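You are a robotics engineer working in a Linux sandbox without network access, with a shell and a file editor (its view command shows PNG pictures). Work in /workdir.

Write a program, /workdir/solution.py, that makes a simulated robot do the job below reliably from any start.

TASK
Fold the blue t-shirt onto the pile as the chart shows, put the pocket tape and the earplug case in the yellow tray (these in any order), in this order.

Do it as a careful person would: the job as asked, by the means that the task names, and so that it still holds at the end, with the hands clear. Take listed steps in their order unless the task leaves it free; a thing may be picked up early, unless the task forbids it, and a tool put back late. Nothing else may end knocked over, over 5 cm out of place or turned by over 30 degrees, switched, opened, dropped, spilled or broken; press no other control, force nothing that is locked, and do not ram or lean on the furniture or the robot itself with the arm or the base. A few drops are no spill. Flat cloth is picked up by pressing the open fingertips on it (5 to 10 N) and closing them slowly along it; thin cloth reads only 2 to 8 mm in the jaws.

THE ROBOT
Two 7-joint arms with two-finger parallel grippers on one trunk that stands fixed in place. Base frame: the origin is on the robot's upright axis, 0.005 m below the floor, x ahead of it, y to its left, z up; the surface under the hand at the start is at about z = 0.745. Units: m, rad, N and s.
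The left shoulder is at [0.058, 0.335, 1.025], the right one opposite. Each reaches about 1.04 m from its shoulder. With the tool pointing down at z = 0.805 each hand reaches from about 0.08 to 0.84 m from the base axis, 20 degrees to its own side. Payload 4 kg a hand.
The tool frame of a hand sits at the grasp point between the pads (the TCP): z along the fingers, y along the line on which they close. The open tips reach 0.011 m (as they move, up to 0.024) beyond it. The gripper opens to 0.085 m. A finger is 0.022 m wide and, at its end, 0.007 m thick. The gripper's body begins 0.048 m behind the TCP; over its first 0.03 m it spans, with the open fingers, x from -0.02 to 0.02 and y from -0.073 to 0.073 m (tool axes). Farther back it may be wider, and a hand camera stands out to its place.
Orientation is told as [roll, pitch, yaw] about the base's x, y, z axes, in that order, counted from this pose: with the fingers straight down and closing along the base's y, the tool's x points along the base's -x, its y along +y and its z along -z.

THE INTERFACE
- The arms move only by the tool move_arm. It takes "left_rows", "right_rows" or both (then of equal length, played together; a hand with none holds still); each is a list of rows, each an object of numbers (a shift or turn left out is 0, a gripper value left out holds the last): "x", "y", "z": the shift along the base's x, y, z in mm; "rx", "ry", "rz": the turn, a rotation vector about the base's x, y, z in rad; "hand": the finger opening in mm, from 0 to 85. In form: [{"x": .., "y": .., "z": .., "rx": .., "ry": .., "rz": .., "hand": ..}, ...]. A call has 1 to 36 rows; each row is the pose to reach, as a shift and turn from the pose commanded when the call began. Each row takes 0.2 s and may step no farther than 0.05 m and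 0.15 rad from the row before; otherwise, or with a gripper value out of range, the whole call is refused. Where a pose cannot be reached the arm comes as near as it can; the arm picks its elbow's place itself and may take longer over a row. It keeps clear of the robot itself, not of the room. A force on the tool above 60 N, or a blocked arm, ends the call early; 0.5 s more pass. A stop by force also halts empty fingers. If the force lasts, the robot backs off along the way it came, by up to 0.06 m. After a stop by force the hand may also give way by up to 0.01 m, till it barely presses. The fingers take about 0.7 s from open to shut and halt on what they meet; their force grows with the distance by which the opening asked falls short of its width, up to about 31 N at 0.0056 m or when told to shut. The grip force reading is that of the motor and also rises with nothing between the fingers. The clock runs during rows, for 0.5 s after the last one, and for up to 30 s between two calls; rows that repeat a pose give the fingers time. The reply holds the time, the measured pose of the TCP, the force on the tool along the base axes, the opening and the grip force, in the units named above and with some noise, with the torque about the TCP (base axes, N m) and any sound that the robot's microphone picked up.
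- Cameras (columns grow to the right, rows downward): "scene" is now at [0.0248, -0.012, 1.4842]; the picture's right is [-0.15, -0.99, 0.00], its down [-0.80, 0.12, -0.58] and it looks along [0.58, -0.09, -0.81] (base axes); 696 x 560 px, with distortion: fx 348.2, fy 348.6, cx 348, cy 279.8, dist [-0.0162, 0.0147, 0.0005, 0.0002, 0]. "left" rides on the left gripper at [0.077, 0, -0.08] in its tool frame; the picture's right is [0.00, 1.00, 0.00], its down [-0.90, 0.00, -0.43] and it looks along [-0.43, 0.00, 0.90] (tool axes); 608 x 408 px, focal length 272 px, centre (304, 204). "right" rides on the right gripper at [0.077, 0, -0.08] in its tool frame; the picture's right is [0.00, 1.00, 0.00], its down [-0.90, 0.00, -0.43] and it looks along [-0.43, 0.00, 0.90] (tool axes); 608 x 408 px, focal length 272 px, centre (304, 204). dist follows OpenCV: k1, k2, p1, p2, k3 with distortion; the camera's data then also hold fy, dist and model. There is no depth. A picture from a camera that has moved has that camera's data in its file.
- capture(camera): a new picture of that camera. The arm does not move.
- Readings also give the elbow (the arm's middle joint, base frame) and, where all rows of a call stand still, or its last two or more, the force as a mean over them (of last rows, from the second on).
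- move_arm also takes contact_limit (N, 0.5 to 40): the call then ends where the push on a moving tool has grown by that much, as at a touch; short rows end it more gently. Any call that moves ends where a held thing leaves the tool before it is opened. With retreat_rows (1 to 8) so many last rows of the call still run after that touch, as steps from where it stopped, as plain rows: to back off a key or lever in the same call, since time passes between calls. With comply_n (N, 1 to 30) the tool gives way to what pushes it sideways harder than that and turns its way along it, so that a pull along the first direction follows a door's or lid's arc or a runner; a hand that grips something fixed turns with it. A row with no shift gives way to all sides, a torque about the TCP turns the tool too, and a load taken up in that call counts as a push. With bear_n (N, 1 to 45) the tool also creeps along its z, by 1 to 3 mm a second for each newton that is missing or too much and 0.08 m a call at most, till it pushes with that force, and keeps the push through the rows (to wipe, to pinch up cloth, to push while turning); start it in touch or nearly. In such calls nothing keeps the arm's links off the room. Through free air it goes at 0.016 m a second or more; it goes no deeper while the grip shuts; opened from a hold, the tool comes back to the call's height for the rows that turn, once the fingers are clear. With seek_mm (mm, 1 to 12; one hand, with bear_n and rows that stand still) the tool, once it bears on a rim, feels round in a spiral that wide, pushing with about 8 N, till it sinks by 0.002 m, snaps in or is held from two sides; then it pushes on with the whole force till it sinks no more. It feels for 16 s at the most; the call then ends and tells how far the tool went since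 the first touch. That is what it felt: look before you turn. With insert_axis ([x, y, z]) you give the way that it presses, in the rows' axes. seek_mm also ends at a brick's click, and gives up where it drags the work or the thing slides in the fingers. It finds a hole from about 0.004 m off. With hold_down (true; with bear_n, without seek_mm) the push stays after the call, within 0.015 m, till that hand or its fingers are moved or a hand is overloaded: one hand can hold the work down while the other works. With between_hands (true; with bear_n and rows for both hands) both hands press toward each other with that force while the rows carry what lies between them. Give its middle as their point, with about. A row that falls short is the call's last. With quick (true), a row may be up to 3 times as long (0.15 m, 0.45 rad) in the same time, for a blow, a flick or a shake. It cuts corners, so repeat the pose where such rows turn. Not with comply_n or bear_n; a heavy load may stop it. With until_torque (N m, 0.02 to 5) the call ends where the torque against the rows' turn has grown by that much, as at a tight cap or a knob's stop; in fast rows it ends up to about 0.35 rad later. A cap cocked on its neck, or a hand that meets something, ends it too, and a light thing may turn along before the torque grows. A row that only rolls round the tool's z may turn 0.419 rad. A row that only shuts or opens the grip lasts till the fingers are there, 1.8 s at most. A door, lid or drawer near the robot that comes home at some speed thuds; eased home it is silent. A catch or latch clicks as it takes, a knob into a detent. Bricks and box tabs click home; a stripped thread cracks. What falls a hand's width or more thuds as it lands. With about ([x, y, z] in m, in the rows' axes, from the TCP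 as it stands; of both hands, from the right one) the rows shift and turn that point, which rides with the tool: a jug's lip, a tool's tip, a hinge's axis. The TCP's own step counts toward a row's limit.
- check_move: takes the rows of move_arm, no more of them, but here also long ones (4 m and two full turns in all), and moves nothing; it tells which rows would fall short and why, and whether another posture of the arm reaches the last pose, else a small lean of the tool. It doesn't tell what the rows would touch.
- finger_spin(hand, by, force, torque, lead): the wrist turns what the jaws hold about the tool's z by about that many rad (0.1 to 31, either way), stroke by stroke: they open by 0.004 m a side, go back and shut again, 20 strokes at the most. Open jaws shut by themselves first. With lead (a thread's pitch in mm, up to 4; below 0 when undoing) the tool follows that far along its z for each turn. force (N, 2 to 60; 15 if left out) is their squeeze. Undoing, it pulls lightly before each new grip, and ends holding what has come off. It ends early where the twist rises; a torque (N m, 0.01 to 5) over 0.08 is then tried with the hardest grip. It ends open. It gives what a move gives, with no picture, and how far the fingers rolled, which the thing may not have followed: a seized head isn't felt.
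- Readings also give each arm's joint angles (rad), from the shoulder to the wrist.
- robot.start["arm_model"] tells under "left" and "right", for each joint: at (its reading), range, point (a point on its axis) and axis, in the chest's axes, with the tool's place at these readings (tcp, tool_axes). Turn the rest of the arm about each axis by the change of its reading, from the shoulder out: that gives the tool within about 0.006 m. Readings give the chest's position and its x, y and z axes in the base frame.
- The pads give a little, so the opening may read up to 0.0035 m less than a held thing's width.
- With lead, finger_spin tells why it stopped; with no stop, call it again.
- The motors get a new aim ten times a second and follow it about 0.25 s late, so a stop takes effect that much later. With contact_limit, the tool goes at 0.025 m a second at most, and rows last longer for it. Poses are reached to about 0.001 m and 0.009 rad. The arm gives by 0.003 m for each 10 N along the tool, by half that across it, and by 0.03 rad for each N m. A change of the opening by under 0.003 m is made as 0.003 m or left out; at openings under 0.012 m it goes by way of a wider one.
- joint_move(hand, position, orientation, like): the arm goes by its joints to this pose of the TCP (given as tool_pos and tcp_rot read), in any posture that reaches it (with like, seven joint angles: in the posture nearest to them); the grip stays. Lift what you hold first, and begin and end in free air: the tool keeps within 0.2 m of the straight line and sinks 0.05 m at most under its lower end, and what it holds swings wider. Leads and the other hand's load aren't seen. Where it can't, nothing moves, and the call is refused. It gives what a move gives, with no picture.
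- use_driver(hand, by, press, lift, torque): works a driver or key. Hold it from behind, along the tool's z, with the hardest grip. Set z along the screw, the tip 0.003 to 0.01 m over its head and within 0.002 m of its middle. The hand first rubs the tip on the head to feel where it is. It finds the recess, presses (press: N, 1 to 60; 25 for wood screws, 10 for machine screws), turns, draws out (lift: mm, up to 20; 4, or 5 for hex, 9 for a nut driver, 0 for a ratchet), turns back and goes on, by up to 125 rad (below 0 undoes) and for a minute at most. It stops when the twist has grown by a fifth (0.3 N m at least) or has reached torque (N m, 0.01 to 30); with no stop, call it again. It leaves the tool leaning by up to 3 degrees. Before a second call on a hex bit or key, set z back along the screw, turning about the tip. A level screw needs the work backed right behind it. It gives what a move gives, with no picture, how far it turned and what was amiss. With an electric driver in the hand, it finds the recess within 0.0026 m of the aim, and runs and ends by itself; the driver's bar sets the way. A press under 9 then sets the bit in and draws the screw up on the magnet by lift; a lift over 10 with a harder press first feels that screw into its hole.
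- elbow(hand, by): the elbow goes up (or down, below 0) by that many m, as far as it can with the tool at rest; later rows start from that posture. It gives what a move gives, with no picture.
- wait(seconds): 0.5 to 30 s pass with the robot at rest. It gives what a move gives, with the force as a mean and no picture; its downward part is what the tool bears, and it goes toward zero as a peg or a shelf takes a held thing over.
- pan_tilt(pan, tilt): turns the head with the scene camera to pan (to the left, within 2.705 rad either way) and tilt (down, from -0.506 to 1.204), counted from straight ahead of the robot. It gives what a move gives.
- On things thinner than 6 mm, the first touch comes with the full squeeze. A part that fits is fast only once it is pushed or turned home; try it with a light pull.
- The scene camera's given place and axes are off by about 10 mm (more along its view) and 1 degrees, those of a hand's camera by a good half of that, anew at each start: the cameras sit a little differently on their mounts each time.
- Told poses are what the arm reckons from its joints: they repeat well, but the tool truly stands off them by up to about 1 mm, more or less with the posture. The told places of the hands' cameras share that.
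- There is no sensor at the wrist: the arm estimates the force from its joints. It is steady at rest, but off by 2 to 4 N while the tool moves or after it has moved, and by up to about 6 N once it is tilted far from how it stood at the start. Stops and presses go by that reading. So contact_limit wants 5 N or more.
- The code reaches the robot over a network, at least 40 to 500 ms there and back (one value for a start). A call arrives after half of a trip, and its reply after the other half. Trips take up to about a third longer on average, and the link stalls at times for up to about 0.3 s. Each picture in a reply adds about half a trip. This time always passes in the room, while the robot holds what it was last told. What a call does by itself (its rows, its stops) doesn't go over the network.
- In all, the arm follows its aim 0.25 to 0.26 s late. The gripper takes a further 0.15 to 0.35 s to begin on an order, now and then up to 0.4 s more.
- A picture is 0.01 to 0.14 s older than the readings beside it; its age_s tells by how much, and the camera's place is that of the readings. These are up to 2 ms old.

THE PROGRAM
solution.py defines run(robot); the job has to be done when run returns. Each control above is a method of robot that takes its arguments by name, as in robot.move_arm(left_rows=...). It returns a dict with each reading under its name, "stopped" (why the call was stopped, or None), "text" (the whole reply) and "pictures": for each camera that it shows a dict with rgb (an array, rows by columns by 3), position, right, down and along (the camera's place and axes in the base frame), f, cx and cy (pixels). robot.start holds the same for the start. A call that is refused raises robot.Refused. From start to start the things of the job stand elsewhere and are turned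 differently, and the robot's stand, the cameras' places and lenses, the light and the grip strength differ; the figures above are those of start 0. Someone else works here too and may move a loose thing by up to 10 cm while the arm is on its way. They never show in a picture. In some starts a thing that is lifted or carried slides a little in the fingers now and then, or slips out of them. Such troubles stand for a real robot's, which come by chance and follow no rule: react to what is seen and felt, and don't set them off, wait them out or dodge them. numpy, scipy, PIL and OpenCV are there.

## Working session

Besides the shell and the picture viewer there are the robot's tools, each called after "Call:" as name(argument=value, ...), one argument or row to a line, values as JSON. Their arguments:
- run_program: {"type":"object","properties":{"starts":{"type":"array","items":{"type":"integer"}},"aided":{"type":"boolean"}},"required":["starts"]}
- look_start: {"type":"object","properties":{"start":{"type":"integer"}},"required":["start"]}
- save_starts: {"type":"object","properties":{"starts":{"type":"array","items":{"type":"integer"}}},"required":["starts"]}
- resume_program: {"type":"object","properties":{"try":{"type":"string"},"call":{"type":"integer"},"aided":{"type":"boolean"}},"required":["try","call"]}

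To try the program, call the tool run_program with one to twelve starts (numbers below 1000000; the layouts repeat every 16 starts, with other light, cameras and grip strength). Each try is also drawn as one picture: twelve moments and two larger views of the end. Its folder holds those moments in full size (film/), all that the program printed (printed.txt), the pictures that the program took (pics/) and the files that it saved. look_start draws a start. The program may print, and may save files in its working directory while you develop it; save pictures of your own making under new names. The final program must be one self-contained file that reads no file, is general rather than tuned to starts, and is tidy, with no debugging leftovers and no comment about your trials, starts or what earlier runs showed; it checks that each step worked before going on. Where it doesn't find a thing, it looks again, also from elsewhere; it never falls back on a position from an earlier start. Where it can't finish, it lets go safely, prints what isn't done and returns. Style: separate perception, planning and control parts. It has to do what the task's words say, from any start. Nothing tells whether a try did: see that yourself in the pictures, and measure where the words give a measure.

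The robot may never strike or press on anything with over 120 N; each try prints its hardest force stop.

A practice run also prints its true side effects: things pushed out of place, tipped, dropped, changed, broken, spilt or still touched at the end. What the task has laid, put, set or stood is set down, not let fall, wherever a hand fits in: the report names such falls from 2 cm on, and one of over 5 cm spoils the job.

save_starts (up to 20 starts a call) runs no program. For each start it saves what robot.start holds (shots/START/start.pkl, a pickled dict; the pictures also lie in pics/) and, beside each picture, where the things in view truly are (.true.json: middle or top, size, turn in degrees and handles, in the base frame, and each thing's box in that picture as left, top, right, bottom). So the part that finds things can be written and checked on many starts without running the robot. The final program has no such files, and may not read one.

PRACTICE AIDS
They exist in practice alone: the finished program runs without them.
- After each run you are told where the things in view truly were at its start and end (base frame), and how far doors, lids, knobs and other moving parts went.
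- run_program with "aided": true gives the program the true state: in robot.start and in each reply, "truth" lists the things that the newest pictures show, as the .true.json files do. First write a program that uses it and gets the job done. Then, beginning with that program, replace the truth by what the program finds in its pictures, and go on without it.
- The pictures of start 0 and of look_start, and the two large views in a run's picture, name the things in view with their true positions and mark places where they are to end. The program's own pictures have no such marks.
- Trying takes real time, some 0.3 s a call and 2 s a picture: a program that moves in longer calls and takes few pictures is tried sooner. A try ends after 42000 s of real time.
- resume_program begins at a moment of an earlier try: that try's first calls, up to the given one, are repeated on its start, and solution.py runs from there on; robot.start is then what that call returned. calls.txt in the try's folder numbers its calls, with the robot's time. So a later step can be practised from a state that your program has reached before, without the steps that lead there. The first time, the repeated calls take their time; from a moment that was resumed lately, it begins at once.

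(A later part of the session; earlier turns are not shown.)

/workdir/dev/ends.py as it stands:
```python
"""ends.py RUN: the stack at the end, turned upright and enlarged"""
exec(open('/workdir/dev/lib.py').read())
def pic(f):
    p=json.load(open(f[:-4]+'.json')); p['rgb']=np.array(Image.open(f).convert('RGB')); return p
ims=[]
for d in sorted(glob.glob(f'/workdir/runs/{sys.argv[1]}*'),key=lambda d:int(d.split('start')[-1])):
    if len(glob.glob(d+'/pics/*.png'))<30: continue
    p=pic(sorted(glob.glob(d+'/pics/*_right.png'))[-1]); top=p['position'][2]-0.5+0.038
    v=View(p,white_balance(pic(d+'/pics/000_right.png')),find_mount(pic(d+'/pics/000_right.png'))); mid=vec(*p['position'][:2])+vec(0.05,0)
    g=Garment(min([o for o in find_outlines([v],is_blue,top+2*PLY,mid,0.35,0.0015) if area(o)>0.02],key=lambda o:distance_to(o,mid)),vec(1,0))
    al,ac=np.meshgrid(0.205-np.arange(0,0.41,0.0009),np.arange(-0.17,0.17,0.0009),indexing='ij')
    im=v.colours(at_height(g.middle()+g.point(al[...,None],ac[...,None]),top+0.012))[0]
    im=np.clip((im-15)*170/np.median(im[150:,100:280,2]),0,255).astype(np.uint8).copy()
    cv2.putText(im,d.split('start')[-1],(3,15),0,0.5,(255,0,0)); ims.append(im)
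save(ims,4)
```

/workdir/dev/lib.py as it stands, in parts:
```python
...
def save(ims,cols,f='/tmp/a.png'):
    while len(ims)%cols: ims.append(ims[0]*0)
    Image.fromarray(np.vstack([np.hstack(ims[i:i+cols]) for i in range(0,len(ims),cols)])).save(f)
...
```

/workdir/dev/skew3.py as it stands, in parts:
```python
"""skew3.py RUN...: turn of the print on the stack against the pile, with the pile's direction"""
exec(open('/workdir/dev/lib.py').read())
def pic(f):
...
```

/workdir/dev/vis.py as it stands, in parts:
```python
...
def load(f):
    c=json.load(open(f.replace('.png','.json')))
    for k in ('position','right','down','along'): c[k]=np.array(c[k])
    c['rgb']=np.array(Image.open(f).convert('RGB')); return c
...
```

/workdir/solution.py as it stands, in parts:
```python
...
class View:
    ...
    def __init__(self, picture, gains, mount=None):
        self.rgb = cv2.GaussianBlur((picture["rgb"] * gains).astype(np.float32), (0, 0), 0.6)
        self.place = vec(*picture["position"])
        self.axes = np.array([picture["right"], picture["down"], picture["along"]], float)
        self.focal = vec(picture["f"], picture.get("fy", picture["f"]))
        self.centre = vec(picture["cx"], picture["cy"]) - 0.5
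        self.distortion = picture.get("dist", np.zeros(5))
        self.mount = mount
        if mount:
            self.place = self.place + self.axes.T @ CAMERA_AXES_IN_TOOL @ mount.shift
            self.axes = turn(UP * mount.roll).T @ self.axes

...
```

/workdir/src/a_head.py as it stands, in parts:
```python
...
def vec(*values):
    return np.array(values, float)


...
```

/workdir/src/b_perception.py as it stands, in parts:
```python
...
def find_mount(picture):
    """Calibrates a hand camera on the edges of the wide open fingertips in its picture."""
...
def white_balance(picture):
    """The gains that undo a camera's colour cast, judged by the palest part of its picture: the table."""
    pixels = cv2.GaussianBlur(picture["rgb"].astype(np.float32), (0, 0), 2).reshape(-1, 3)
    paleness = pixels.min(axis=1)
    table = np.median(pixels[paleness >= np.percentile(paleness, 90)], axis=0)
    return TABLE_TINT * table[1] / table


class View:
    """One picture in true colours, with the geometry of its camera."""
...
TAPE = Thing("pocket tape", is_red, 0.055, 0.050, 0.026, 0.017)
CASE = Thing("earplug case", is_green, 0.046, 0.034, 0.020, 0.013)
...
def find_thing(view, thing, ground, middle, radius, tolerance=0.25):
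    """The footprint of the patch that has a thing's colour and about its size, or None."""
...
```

View /tmp/a.png

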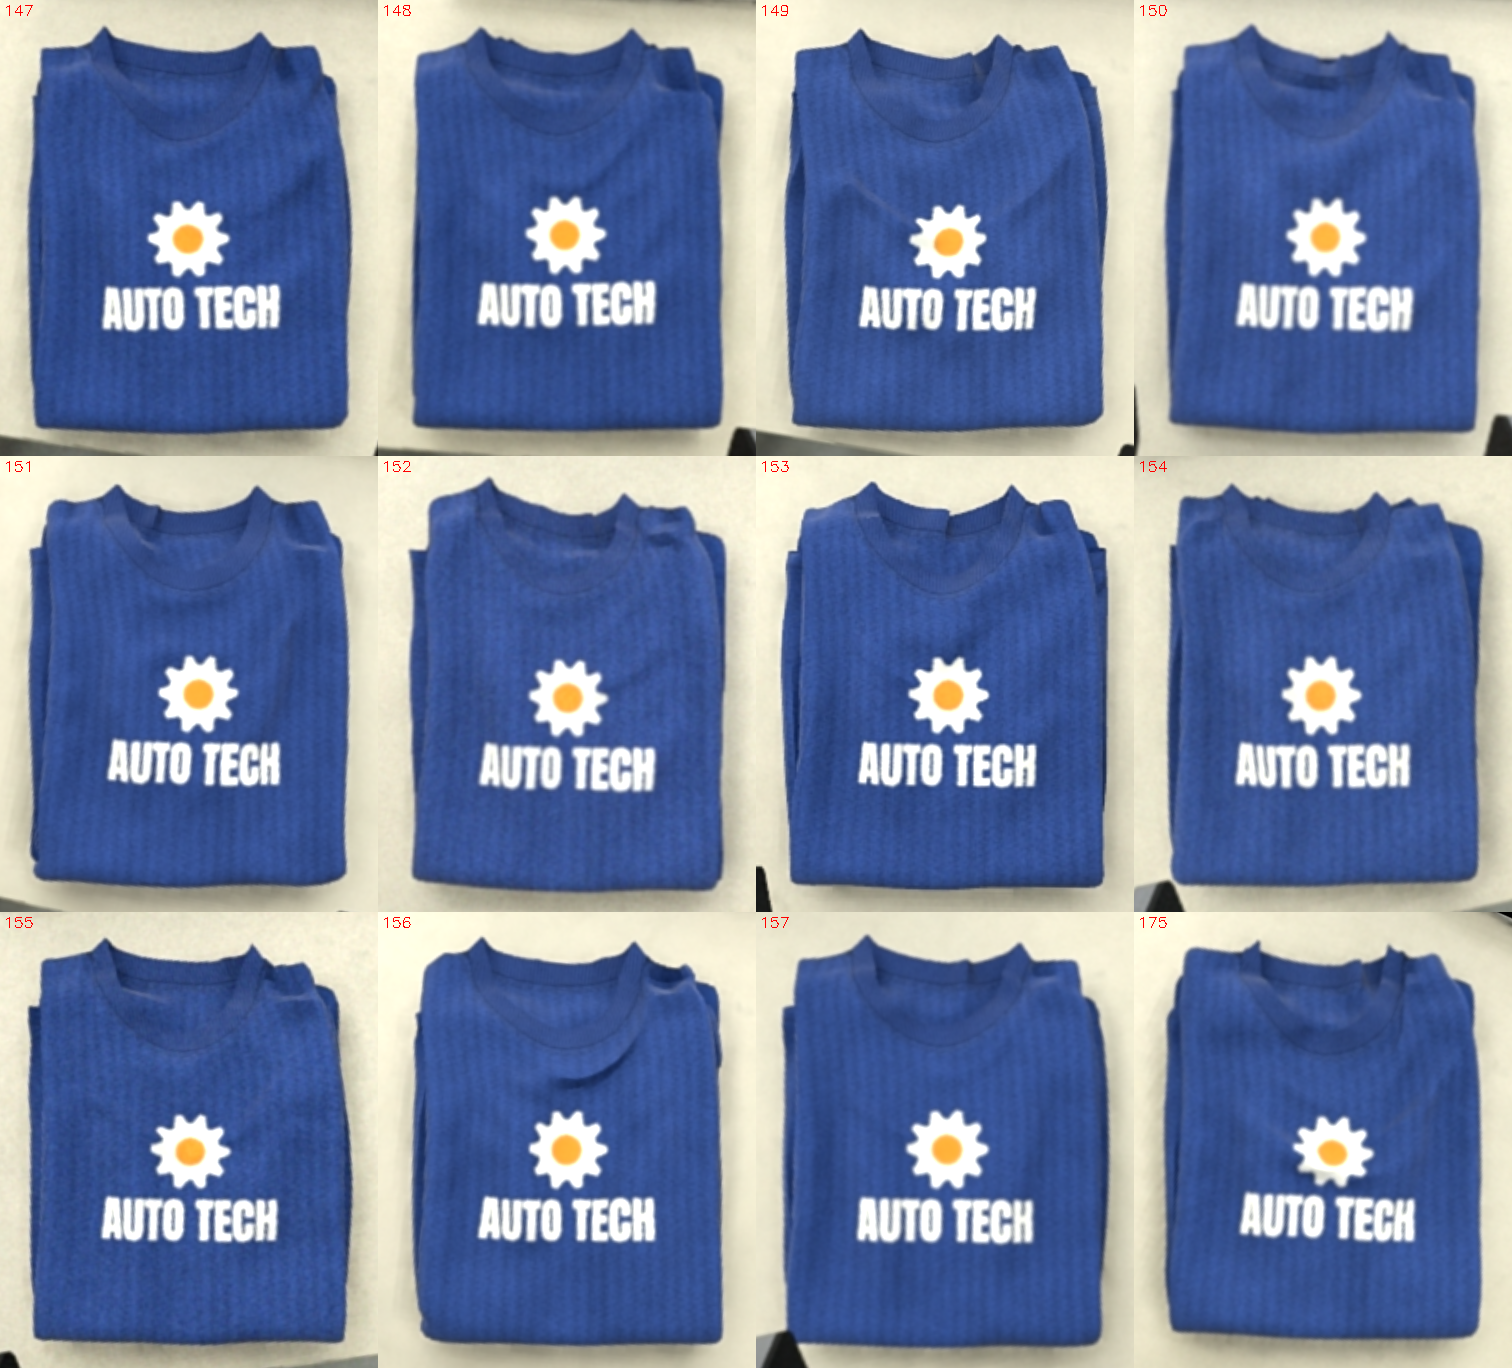

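Call:
run_program(
  starts=[137,158,160,161,162,40014,51200,64001,72002,80015,96008,112011],
)

```text
start 137: the program ran to its end; ended at 591 s after 278 calls; force stops 0; side effects: none; picture: runs/077_start137/film.png
truly, at the start (base frame, m): blue t-shirt middle [0.7, -0.165, 0.747], its own corners (two of the hem, then the upper outer ends) [[0.971, -0.516, 0.747], [0.474, -0.547, 0.747], [0.328, -0.005, 0.746], [1.051, 0.039, 0.746]], the middle of its top edge [0.681, 0.148, 0.747], 100% lying open; pocket tape middle [0.357, 0.099, 0.758], turned -52.0 degrees; yellow tray top [0.48, 0.247, 0.749], turned -87.0 degrees; earplug case middle [0.383, 0.372, 0.755], turned -9.0 degrees; yellow tray middle [0.48, 0.247, 0.76], turned -87.0 degrees
truly, at the end (base frame, m): blue t-shirt middle [0.556, -0.744, 0.795], its own corners (two of the hem, then the upper outer ends) [[0.693, -0.695, 0.794], [0.674, -0.8, 0.799], [0.59, -0.673, 0.798], [0.605, -0.816, 0.793]], the middle of its top edge [0.737, -0.739, 0.786], 28% lying open; pocket tape middle [0.446, 0.247, 0.762], turned 2.0 degrees; yellow tray top [0.479, 0.247, 0.749], turned -87.0 degrees; earplug case middle [0.512, 0.25, 0.759], turned 3.0 degrees; folded t-shirt middle [0.576, -0.74, 0.774], turned -91.0 degrees; folded t-shirt middle [0.593, -0.749, 0.754], turned -92.0 degrees; yellow tray middle [0.479, 0.247, 0.76], turned -87.0 degrees

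start 158: the program ran to its end; ended at 522 s after 264 calls; force stops 0; side effects: none; picture: runs/077_start158/film.png
truly, at the start (base frame, m): blue t-shirt middle [0.776, -0.238, 0.734], its own corners (two of the hem, then the upper outer ends) [[1.011, -0.614, 0.734], [0.513, -0.596, 0.734], [0.421, -0.042, 0.733], [1.144, -0.069, 0.733]], the middle of its top edge [0.787, 0.075, 0.734], 100% lying open; pocket tape middle [0.438, 0.088, 0.745], turned -77.0 degrees; yellow tray top [0.596, 0.194, 0.736], turned -92.0 degrees; earplug case middle [0.429, 0.166, 0.742], turned -120.0 degrees; yellow tray middle [0.596, 0.194, 0.747], turned -92.0 degrees
truly, at the end (base frame, m): blue t-shirt middle [0.548, -0.78, 0.783], its own corners (two of the hem, then the upper outer ends) [[0.667, -0.724, 0.785], [0.663, -0.841, 0.782], [0.579, -0.712, 0.79], [0.603, -0.852, 0.783]], the middle of its top edge [0.728, -0.781, 0.773], 28% lying open; pocket tape middle [0.566, 0.197, 0.749], turned -4.0 degrees; yellow tray top [0.597, 0.195, 0.736], turned -92.0 degrees; earplug case middle [0.635, 0.196, 0.746], turned -2.0 degrees; folded t-shirt middle [0.569, -0.776, 0.761], turned -89.0 degrees

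start 160: the program ran to its end; ended at 525 s after 272 calls; force stops 0; side effects: none; picture: runs/077_start160/film.png
truly, at the start (base frame, m): blue t-shirt middle [0.732, -0.196, 0.738], its own corners (two of the hem, then the upper outer ends) [[0.981, -0.563, 0.737], [0.484, -0.563, 0.737], [0.37, -0.014, 0.737], [1.094, -0.013, 0.737]], the middle of its top edge [0.732, 0.118, 0.737], 100% lying open; pocket tape middle [0.387, 0.184, 0.749], turned -173.0 degrees; yellow tray top [0.537, 0.229, 0.74], turned -90.0 degrees; earplug case middle [0.394, 0.355, 0.746], turned 70.0 degrees; yellow tray middle [0.537, 0.229, 0.751], turned -90.0 degrees
truly, at the end (base frame, m): blue t-shirt middle [0.555, -0.755, 0.787], its own corners (two of the hem, then the upper outer ends) [[0.672, -0.685, 0.798], [0.668, -0.816, 0.793], [0.574, -0.687, 0.796], [0.626, -0.818, 0.791]], the middle of its top edge [0.723, -0.737, 0.785], 27% lying open; pocket tape middle [0.502, 0.229, 0.753], turned -180.0 degrees; yellow tray top [0.537, 0.229, 0.74], turned -90.0 degrees; earplug case middle [0.572, 0.229, 0.75], turned 0.0 degrees; folded t-shirt middle [0.569, -0.749, 0.765], turned -86.0 degrees; folded t-shirt middle [0.585, -0.747, 0.745], turned -87.0 degrees

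start 161: the program ran to its end; ended at 567 s after 261 calls; force stops 0; side effects: none; picture: runs/077_start161/film.png
truly, at the start (base frame, m): blue t-shirt middle [0.723, -0.247, 0.74], its own corners (two of the hem, then the upper outer ends) [[0.937, -0.636, 0.739], [0.442, -0.59, 0.739], [0.379, -0.033, 0.739], [1.1, -0.099, 0.739]], the middle of its top edge [0.751, 0.065, 0.739], 100% lying open; pocket tape middle [0.423, 0.203, 0.751], turned -82.0 degrees; yellow tray top [0.567, 0.193, 0.742], turned -95.0 degrees; earplug case middle [0.41, 0.288, 0.748], turned -131.0 degrees; yellow tray middle [0.567, 0.193, 0.753], turned -95.0 degrees
truly, at the end (base frame, m): blue t-shirt middle [0.518, -0.778, 0.788], its own corners (two of the hem, then the upper outer ends) [[0.64, -0.74, 0.792], [0.605, -0.901, 0.789], [0.558, -0.711, 0.799], [0.575, -0.856, 0.791]], the middle of its top edge [0.703, -0.796, 0.778], 28% lying open; pocket tape middle [0.537, 0.194, 0.755], turned -5.0 degrees; yellow tray top [0.566, 0.192, 0.742], turned -95.0 degrees; earplug case middle [0.602, 0.187, 0.752], turned 175.0 degrees; folded t-shirt middle [0.534, -0.772, 0.767], turned -101.0 degrees; folded t-shirt middle [0.548, -0.786, 0.747], turned -103.0 degrees

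start 162: the program ran to its end; ended at 590 s after 265 calls; force stops 0; side effects: none; picture: runs/077_start162/film.png
truly, at the start (base frame, m): blue t-shirt middle [0.692, -0.173, 0.744], its own corners (two of the hem, then the upper outer ends) [[0.978, -0.513, 0.743], [0.483, -0.565, 0.743], [0.313, -0.03, 0.743], [1.033, 0.045, 0.743]], the middle of its top edge [0.659, 0.138, 0.743], 100% lying open; pocket tape middle [0.325, 0.132, 0.754], turned -55.0 degrees; yellow tray top [0.454, 0.229, 0.745], turned -84.0 degrees; earplug case middle [0.308, 0.324, 0.751], turned -105.0 degrees; yellow tray middle [0.454, 0.229, 0.756], turned -84.0 degrees
truly, at the end (base frame, m): blue t-shirt middle [0.556, -0.731, 0.792], its own corners (two of the hem, then the upper outer ends) [[0.677, -0.667, 0.794], [0.666, -0.785, 0.788], [0.571, -0.663, 0.795], [0.615, -0.809, 0.791]], the middle of its top edge [0.727, -0.697, 0.782], 27% lying open; pocket tape middle [0.423, 0.228, 0.758], turned 9.0 degrees; yellow tray top [0.454, 0.23, 0.745], turned -85.0 degrees; earplug case middle [0.492, 0.235, 0.755], turned -175.0 degrees; folded t-shirt middle [0.583, -0.735, 0.771], turned -80.0 degrees; folded t-shirt middle [0.6, -0.733, 0.751], turned -82.0 degrees; yellow tray middle [0.454, 0.23, 0.756], turned -85.0 degrees

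start 40014: the program ran to its end; ended at 560 s after 256 calls; force stops 0; side effects: none; picture: runs/077_start40014/film.png
truly, at the start (base frame, m): blue t-shirt middle [0.776, -0.238, 0.734], its own corners (two of the hem, then the upper outer ends) [[1.011, -0.614, 0.734], [0.513, -0.596, 0.734], [0.421, -0.042, 0.734], [1.144, -0.069, 0.733]], the middle of its top edge [0.787, 0.075, 0.734], 100% lying open; pocket tape middle [0.438, 0.088, 0.745], turned -77.0 degrees; yellow tray top [0.596, 0.194, 0.736], turned -92.0 degrees; earplug case middle [0.429, 0.166, 0.742], turned -120.0 degrees; yellow tray middle [0.596, 0.194, 0.747], turned -92.0 degrees
truly, at the end (base frame, m): blue t-shirt middle [0.55, -0.797, 0.782], its own corners (two of the hem, then the upper outer ends) [[0.679, -0.739, 0.781], [0.674, -0.834, 0.779], [0.6, -0.722, 0.789], [0.616, -0.867, 0.781]], the middle of its top edge [0.725, -0.797, 0.773], 28% lying open; pocket tape middle [0.565, 0.2, 0.749], turned -5.0 degrees; yellow tray top [0.596, 0.196, 0.736], turned -93.0 degrees; earplug case middle [0.631, 0.196, 0.746], turned 176.0 degrees; folded t-shirt middle [0.562, -0.787, 0.762], turned -89.0 degrees

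start 51200: the program ran to its end; ended at 521 s after 260 calls; force stops 0; side effects: none; picture: runs/077_start51200/film.png
truly, at the start (base frame, m): blue t-shirt middle [0.732, -0.195, 0.742], its own corners (two of the hem, then the upper outer ends) [[0.981, -0.563, 0.741], [0.484, -0.563, 0.741], [0.37, -0.013, 0.741], [1.094, -0.013, 0.741]], the middle of its top edge [0.732, 0.118, 0.741], 100% lying open; pocket tape middle [0.387, 0.184, 0.753], turned -173.0 degrees; yellow tray top [0.537, 0.229, 0.744], turned -90.0 degrees; earplug case middle [0.394, 0.355, 0.75], turned 70.0 degrees; yellow tray middle [0.537, 0.229, 0.755], turned -90.0 degrees
truly, at the end (base frame, m): blue t-shirt middle [0.556, -0.755, 0.79], its own corners (two of the hem, then the upper outer ends) [[0.671, -0.673, 0.794], [0.672, -0.832, 0.791], [0.56, -0.703, 0.796], [0.622, -0.819, 0.788]], the middle of its top edge [0.732, -0.727, 0.78], 28% lying open; pocket tape middle [0.502, 0.23, 0.757], turned -180.0 degrees; yellow tray top [0.536, 0.229, 0.744], turned -90.0 degrees; earplug case middle [0.571, 0.23, 0.754], turned 0.0 degrees; folded t-shirt middle [0.577, -0.739, 0.769], turned -85.0 degrees; folded t-shirt middle [0.594, -0.736, 0.749], turned -87.0 degrees

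start 64001: the program ran to its end; ended at 618 s after 252 calls; force stops 0; side effects: none; picture: runs/077_start64001/film.png
truly, at the start (base frame, m): blue t-shirt middle [0.723, -0.247, 0.739], its own corners (two of the hem, then the upper outer ends) [[0.937, -0.636, 0.738], [0.442, -0.59, 0.738], [0.379, -0.033, 0.738], [1.1, -0.099, 0.738]], the middle of its top edge [0.751, 0.065, 0.738], 100% lying open; pocket tape middle [0.423, 0.203, 0.75], turned -82.0 degrees; yellow tray top [0.567, 0.193, 0.741], turned -95.0 degrees; earplug case middle [0.41, 0.288, 0.747], turned -131.0 degrees; yellow tray middle [0.567, 0.193, 0.752], turned -95.0 degrees
truly, at the end (base frame, m): blue t-shirt middle [0.511, -0.774, 0.787], its own corners (two of the hem, then the upper outer ends) [[0.64, -0.767, 0.785], [0.6, -0.884, 0.788], [0.566, -0.711, 0.792], [0.549, -0.866, 0.785]], the middle of its top edge [0.689, -0.808, 0.777], 28% lying open; pocket tape middle [0.537, 0.195, 0.754], turned -4.0 degrees; yellow tray top [0.567, 0.194, 0.741], turned -94.0 degrees; earplug case middle [0.602, 0.192, 0.751], turned 176.0 degrees; folded t-shirt middle [0.528, -0.774, 0.766], turned -101.0 degrees; folded t-shirt middle [0.542, -0.788, 0.746], turned -103.0 degrees

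start 72002: the program ran to its end; ended at 538 s after 272 calls; force stops 0; side effects: none; picture: runs/077_start72002/film.png
truly, at the start (base frame, m): blue t-shirt middle [0.692, -0.173, 0.736], its own corners (two of the hem, then the upper outer ends) [[0.978, -0.513, 0.735], [0.483, -0.565, 0.735], [0.313, -0.03, 0.735], [1.033, 0.045, 0.735]], the middle of its top edge [0.659, 0.138, 0.735], 100% lying open; pocket tape middle [0.325, 0.132, 0.746], turned -55.0 degrees; yellow tray top [0.454, 0.229, 0.737], turned -84.0 degrees; earplug case middle [0.308, 0.324, 0.743], turned -105.0 degrees; yellow tray middle [0.454, 0.229, 0.748], turned -84.0 degrees
truly, at the end (base frame, m): blue t-shirt middle [0.57, -0.745, 0.784], its own corners (two of the hem, then the upper outer ends) [[0.683, -0.672, 0.785], [0.69, -0.786, 0.788], [0.585, -0.674, 0.793], [0.643, -0.808, 0.782]], the middle of its top edge [0.748, -0.708, 0.774], 27% lying open; pocket tape middle [0.422, 0.225, 0.75], turned 6.0 degrees; yellow tray top [0.454, 0.228, 0.737], turned -84.0 degrees; earplug case middle [0.489, 0.231, 0.747], turned -175.0 degrees; folded t-shirt middle [0.59, -0.738, 0.763], turned -80.0 degrees; folded t-shirt middle [0.606, -0.733, 0.742], turned -81.0 degrees; yellow tray middle [0.454, 0.228, 0.748], turned -84.0 degrees

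start 80015: the program ran to its end; ended at 531 s after 261 calls; force stops 0; side effects: none; picture: runs/077_start80015/film.png
truly, at the start (base frame, m): blue t-shirt middle [0.719, -0.238, 0.75], its own corners (two of the hem, then the upper outer ends) [[0.982, -0.596, 0.75], [0.485, -0.615, 0.75], [0.351, -0.07, 0.749], [1.074, -0.042, 0.749]], the middle of its top edge [0.707, 0.075, 0.75], 100% lying open; pocket tape middle [0.35, 0.121, 0.761], turned -78.0 degrees; yellow tray top [0.508, 0.179, 0.752], turned -88.0 degrees; earplug case middle [0.445, 0.286, 0.758], turned 16.0 degrees; yellow tray middle [0.508, 0.179, 0.763], turned -88.0 degrees
truly, at the end (base frame, m): blue t-shirt middle [0.594, -0.827, 0.798], its own corners (two of the hem, then the upper outer ends) [[0.689, -0.719, 0.8], [0.716, -0.859, 0.8], [0.611, -0.749, 0.805], [0.67, -0.866, 0.802]], the middle of its top edge [0.761, -0.758, 0.789], 28% lying open; pocket tape middle [0.476, 0.176, 0.765], turned 4.0 degrees; yellow tray top [0.508, 0.178, 0.752], turned -87.0 degrees; earplug case middle [0.544, 0.179, 0.762], turned 3.0 degrees

start 96008: the program ran to its end; ended at 527 s after 271 calls; force stops 0; side effects: none; picture: runs/077_start96008/film.png
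truly, at the start (base frame, m): blue t-shirt middle [0.668, -0.274, 0.745], its own corners (two of the hem, then the upper outer ends) [[0.882, -0.663, 0.745], [0.387, -0.618, 0.745], [0.324, -0.06, 0.744], [1.045, -0.126, 0.744]], the middle of its top edge [0.696, 0.037, 0.745], 100% lying open; pocket tape middle [0.405, 0.045, 0.756], turned -56.0 degrees; yellow tray top [0.512, 0.166, 0.747], turned -95.0 degrees; earplug case middle [0.422, 0.3, 0.753], turned -6.0 degrees; yellow tray middle [0.512, 0.166, 0.758], turned -95.0 degrees
truly, at the end (base frame, m): blue t-shirt middle [0.489, -0.814, 0.794], its own corners (two of the hem, then the upper outer ends) [[0.613, -0.756, 0.794], [0.573, -0.907, 0.8], [0.529, -0.746, 0.797], [0.548, -0.877, 0.797]], the middle of its top edge [0.665, -0.801, 0.791], 27% lying open; pocket tape middle [0.476, 0.167, 0.76], turned 172.0 degrees; yellow tray top [0.513, 0.165, 0.747], turned -95.0 degrees; earplug case middle [0.546, 0.162, 0.757], turned -5.0 degrees; folded t-shirt middle [0.521, -0.814, 0.772], turned -89.0 degrees; folded t-shirt middle [0.537, -0.811, 0.752], turned -90.0 degrees

start 112011: the program ran to its end; ended at 621 s after 283 calls; force stops 0; side effects: none; picture: runs/077_start112011/film.png
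truly, at the start (base frame, m): blue t-shirt middle [0.726, -0.307, 0.748], its own corners (two of the hem, then the upper outer ends) [[0.956, -0.686, 0.748], [0.459, -0.662, 0.748], [0.373, -0.107, 0.748], [1.097, -0.143, 0.748]], the middle of its top edge [0.742, 0.006, 0.748], 100% lying open; pocket tape middle [0.385, 0.092, 0.759], turned -77.0 degrees; yellow tray top [0.552, 0.127, 0.75], turned -93.0 degrees; earplug case middle [0.43, 0.203, 0.756], turned 146.0 degrees; yellow tray middle [0.552, 0.127, 0.761], turned -93.0 degrees
truly, at the end (base frame, m): blue t-shirt middle [0.502, -0.845, 0.796], its own corners (two of the hem, then the upper outer ends) [[0.638, -0.838, 0.793], [0.611, -0.926, 0.795], [0.563, -0.782, 0.799], [0.555, -0.934, 0.798]], the middle of its top edge [0.683, -0.88, 0.787], 29% lying open; pocket tape middle [0.52, 0.126, 0.763], turned -4.0 degrees; yellow tray top [0.553, 0.125, 0.75], turned -92.0 degrees; earplug case middle [0.587, 0.122, 0.76], turned 177.0 degrees
```

```bash
cd /workdir && cmp solution.py old/solution_076.py && cat runs/077_*/printed.txt; python3 dev/final.py 077; python3 dev/skew3.py 077; python3 dev/ends.py 077
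```

```text
077_start137 pile 0.352 0.270 stack 0.361 0.287 end 0.360 0.287 grow [0 8 7 2] print [8 2] home 3 mm 2 deg 
077_start158 pile 0.349 0.270 stack 0.363 0.276 end 0.363 0.276 grow [ 2  6 -3  0] print [8 3] home 19 mm -0 deg 
077_start160 pile 0.354 0.271 stack 0.356 0.284 end 0.357 0.284 grow [ 2 -2  3  2] print [18  8] home 7 mm 2 deg 
077_start161 pile 0.352 0.270 stack 0.363 0.283 end 0.362 0.283 grow [ 9  3 14 -5] print [19 13] home 3 mm 3 deg 
077_start162 pile 0.349 0.270 stack 0.354 0.278 end 0.352 0.277 grow [-3  6 -5 13] print [  1 -17] home 12 mm -1 deg 
077_start40014 pile 0.353 0.271 stack 0.368 0.286 end 0.368 0.286 grow [10 -1  7  0] print [18 11] home 2 mm 0 deg 
077_start51200 pile 0.353 0.270 stack 0.366 0.284 end 0.363 0.285 grow [ 1  9 14 -4] print [11 13] home 10 mm 4 deg 
077_start64001 pile 0.351 0.271 stack 0.356 0.279 end 0.357 0.279 grow [ 2  2  1 -2] print [8 1] home 8 mm 0 deg 
077_start72002 pile 0.350 0.269 stack 0.358 0.279 end 0.358 0.278 grow [-1  3  3  5] print [10  4] home 8 mm 4 deg 
077_start80015 pile 0.353 0.271 stack 0.362 0.282 end 0.361 0.283 grow [ 8 -1  2  1] print [14  5] home 7 mm 0 deg 
077_start96008 pile 0.351 0.269 stack 0.359 0.273 end 0.357 0.274 grow [-6 16 -4  1] print [-1  0] home 3 mm 1 deg 
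077_start112011 pile 0.352 0.271 stack 0.367 0.279 end 0.367 0.279 grow [ 7  6 -1  0] print [13 -3] home 5 mm 0 deg 
   0.0  160.0    1.8  519.4 -348.6    0.4   -1.1   -1.5  -79.5    1.7    5.9    7.4  -62.3    5.5   -1.9    2.2    2.2
   0.0 51200.0    3.9  517.3 -353.5    0.3   -1.6   -1.9  -78.2    1.2   12.2   10.5  -68.1    4.4   10.8   14.6   -4.3
   1.0  161.0  -14.1  508.4 -401.4    0.3   -1.3   -1.6  -78.5    2.8   11.9   10.1  -59.6   11.5    2.9   13.9   -5.4
   1.0 64001.0  -12.5  507.3 -398.4    0.4   -1.1   -1.2  -78.1    0.2    0.4   -0.7  -68.2    3.6    1.9    0.5   -1.7
   2.0 72002.0    9.4  513.4 -289.7    0.3   -1.5   -1.7  -77.7    1.0    3.7   -0.7  -68.8    1.8    3.4    2.5    6.1
   2.0  162.0    9.3  519.3 -318.0    0.3   -1.4   -1.5  -76.5   -2.3  -19.0  -16.8  -75.6   -1.0    6.3   -4.6   13.0
   8.0 96008.0    0.3  507.2 -401.5    0.3   -1.4   -1.6  -77.5   -0.4   -1.9   -1.7  -78.6   -6.7   16.2   -4.2    0.8
   9.0  137.0   -2.7  520.0 -317.8    0.4   -1.4   -1.5  -78.2    3.1    1.8   -0.4  -71.2    3.9    7.6    7.3    1.9
  11.0 112011.0  -12.2  522.1 -384.2    0.3   -1.2   -1.6  -77.8   -0.2   -4.3   -4.0  -66.0    9.2    6.4   -1.3    0.2
  14.0 40014.0    0.5  557.4 -403.9    0.3   -1.3   -1.7  -79.2   -1.8    9.1   10.1  -62.5   14.5   -0.6    5.3   -0.6
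  14.0  158.0    0.0  553.2 -395.5    0.3   -1.8   -2.1  -78.2   -2.7    1.1    3.2  -70.3    6.0    5.6   -3.1   -1.4
  15.0 80015.0   20.2  536.1 -355.1    0.4   -1.7   -2.0  -79.1   -0.9    3.0    2.8  -66.5   10.6   -1.3    1.4    1.0
layout start dir x y | pile: rot text gear along | stack: rot text gear along | grow top bottom right left
   5.0 45607.0    0.4  519.3 -369.6    0.3   -1.4   -1.6  -78.2    0.0    2.4    1.2  -68.2    4.9    4.5    1.8    0.5
   5.8 40289.6    9.6   16.2   37.8    0.0    0.2    0.2    0.8    1.8    8.0    7.4    5.2    5.5    5.0    6.1    4.6
```

View /tmp/a.png

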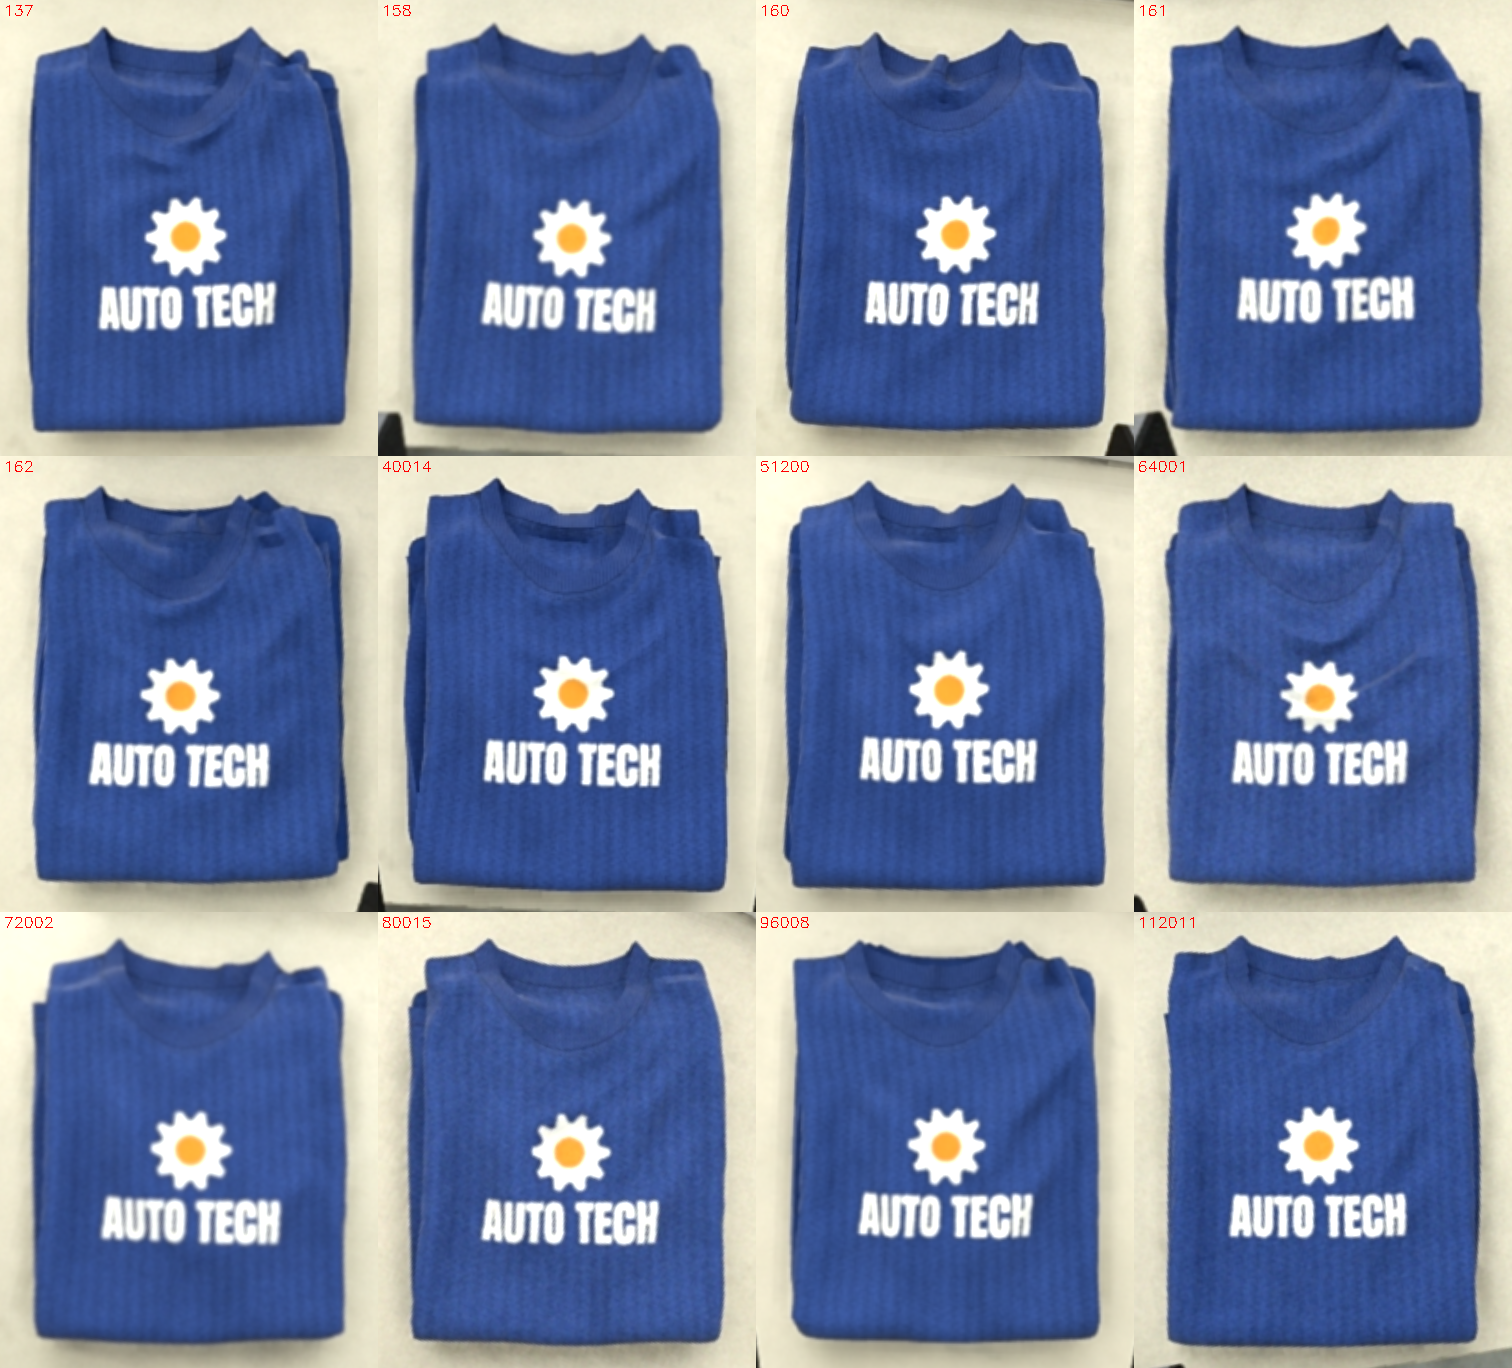

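```bash
cd /workdir && cmp solution.py old/solution_076.py && cmp solution.py runs/077_start137/solution.py && grep -n "open(\|pickle\|truth\|print(" solution.py; cat > /tmp/r.py <<'EOF'
exec(open('/workdir/dev/lib.py').read())
ims=[]
for d in sorted(glob.glob('/workdir/runs/076*')+glob.glob('/workdir/runs/077*')):
    P=[]
    for f in sorted(glob.glob(d+'/pics/*.json')):
        n,cam=f.split('/')[-1][:-5].split('_')
        if cam!='scene' and int(n): P.append((int(n),cam,json.load(open(f))['position'][2],f))
    s=''
    for n,cam,z,f in P:
        s+= ('l' if cam=='left' else 'r') if z<0.985 else ('.' if z<1.08 else ('L' if cam=='left' else 'R'))
    print('%7s'%d.split('start')[-1],s.replace('LR','=').replace('lr','P'))
    im=cv2.resize(np.array(Image.open(P[-3][3][:-5]+'.png').convert('RGB'))[70:290,194:414],(190,190)); cv2.putText(im,d.split('start')[-1],(3,14),0,0.5,(255,0,0)); ims.append(im)
save(ims,8)
EOF
python3 /tmp/r.py
```

```text
313:def find_print(view, garment, height):
1184:        self.pile_print = find_print(views[0], self.pile, self.pile_top + 1.5 * plies * PLY)
1570:        print(f"Not done: {aim}: {trouble}.")
    147 R==RR......l..l.P====P==P..=RRPRRRRR........l....l...
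    148 R==RR......l..l.P====P==P.r=RRPRRRR........l....l...
    149 R==RR......l..l.P====P==P.r=RRPRRRRR........l....l...
    150 R==RR......l..l.P====P==P.r=RRPRRRRR........l....l...
    151 R==RR......l..l.P====P==P.r=RRPRRRRR........l....l...
    152 R==RR......l..l.P====P==P..=RRPRRRRR........l....l...
    153 R==RR.......l..l.P====P==P.r=RRPRRRRR........l....l...
    154 R==RR.......l..l..l.P====P==P.r=RRPRRRRR........l....l...
    155 R==RR......l..l...l...l.P====P==P.r=RRPRRRRR........l....l...
    156 R==RR......l..l.P====P==P.r=RRPRRRRR........l....l...
    157 R==RR......l..l.P====P==P..=RRPRRRRR........l....l...
    175 R==RR......l..l.P====P==P..=RRPRRRRR........l....l..l...
 112011 R==RR......l...l..l.P====P==Pl..=RRPRRRRR........l....l...
    137 R==RR......l..l.P====P==P..=RRPRRRRR........l.....l....l...
    158 R==RR......l..l..l.P====Pr==P.r=RRPRRRR........l....l...
    160 R==RR......l...l..l.P====P==P.r=RRPRRRRR........l....l...
    161 R==RR......l..l.P====P==P.r=RRPRRRR........l....l...
    162 R==RR......l..l.P====P==P..=RRPRRRRR........l....l...
  40014 R==RR......l..l.L.P====P==P.r=RRPRRRR........l....l...
  51200 R==RR......l..l.P====P==P.r=RRPRRRR........l....l...
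  64001 R==RR......l..l.P====P==P.r=RRPRRRR........l....l...
  72002 R==RR......l..l.P====P==P.r=RRPRRRRR........l....l...
  80015 R==RR......l..l.P====P==P..=RRPRRRRR........l....l...
  96008 R==RR......l..l..l.P====P==P..=RRPRRRRR........l....l...
```

View /tmp/a.png

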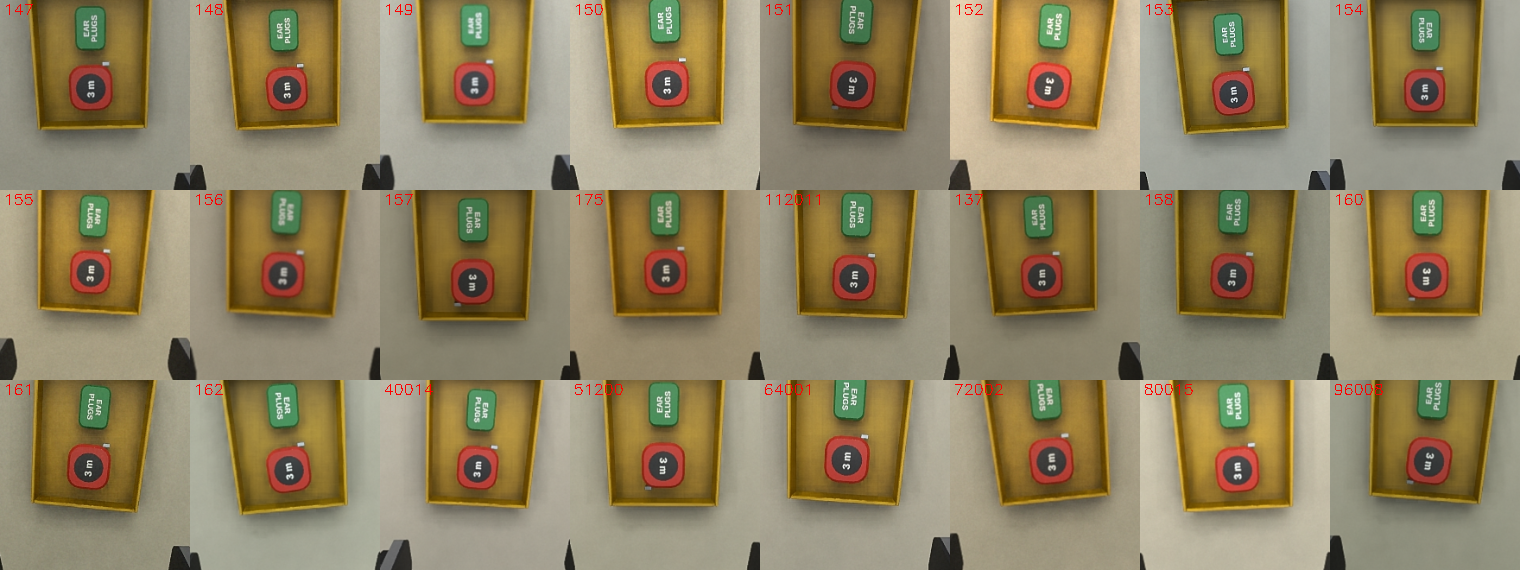

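```bash
cd /workdir && cat > /tmp/r2.py <<'EOF'
exec(open('/workdir/dev/lib.py').read())
def pic(f):
    p=json.load(open(f[:-4]+'.json')); p['rgb']=np.array(Image.open(f).convert('RGB')); return p
for s,late in ((154,0),(155,0),(112011,0),(158,0),(160,0),(96008,0),(175,1),(137,1)):
    d,=glob.glob(f'/workdir/runs/07[67]_start{s}'); p0=pic(d+'/pics/000_left.png'); m,g=find_mount(p0),white_balance(p0)
    out=[]; last={}
    for f in sorted(glob.glob(d+'/pics/*_left.png'))[1:]:
        n=int(f.split('/')[-1][:3]); p=pic(f); z=p['position'][2]
        if z>1.08 or (n>125 if not late else n<245): continue
        if z<0.985: out.append(f'[{n} close]')
        for t in (TAPE,CASE):
            b=find_thing(View(p,g,m),t,0.738,vec(*p['position'][:2]),0.28 if z>0.985 else 0.15,0.3)
            if b is not None and (t not in last or np.linalg.norm(b.middle-last[t])>0.015):
                out.append(f'{n}:{t.name.split()[1]}{np.round(b.middle*1e3).astype(int)}'); last[t]=b.middle
    print(s,' '.join(out))
EOF
python3 /tmp/r2.py
```

```text
154 37:tape[484 118] 37:case[406 308] [72 close] 82:tape[704 417] [89 close] 96:case[668 352] [102 close] 110:case[704 359] [114 close]
155 35:tape[387  95] 35:case[433 203] [58 close] 68:case[733 298] [74 close] 82:tape[504 145] [90 close] 97:tape[618 196] [105 close] 114:tape[729 240] [117 close]
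112011 33:tape[386  93] 33:case[432 205] [57 close] 65:case[459 210] [73 close] 82:case[725 290] [88 close] 97:tape[722 230] [101 close]
158 33:tape[441  91] 33:case[432 166] [56 close] 56:case[430 145] 64:tape[713 340] [71 close] 80:tape[747 367] 82:case[431 167] [86 close] 95:case[745 306] [98 close]
160 36:tape[390 184] 36:case[395 353] [60 close] 67:case[447 381] [76 close] 85:case[685 407] [90 close] 99:tape[687 349] [103 close]
96008 35:tape[404  46] 37:case[422 299] [58 close] 69:tape[749 317] [75 close] 75:case[456 251] 77:case[480 220] [83 close] 92:case[744 258] [95 close]
175 247:tape[672 306] 247:case[671 366] [272 close] 280:tape[482 182] [290 close] 295:case[609 366] [300 close] 309:case[548 183]
137 250:tape[652 382] 250:case[649 442] [274 close] 282:tape[659 364] [292 close] 299:tape[444 248] [309 close] 316:case[515 251]
```

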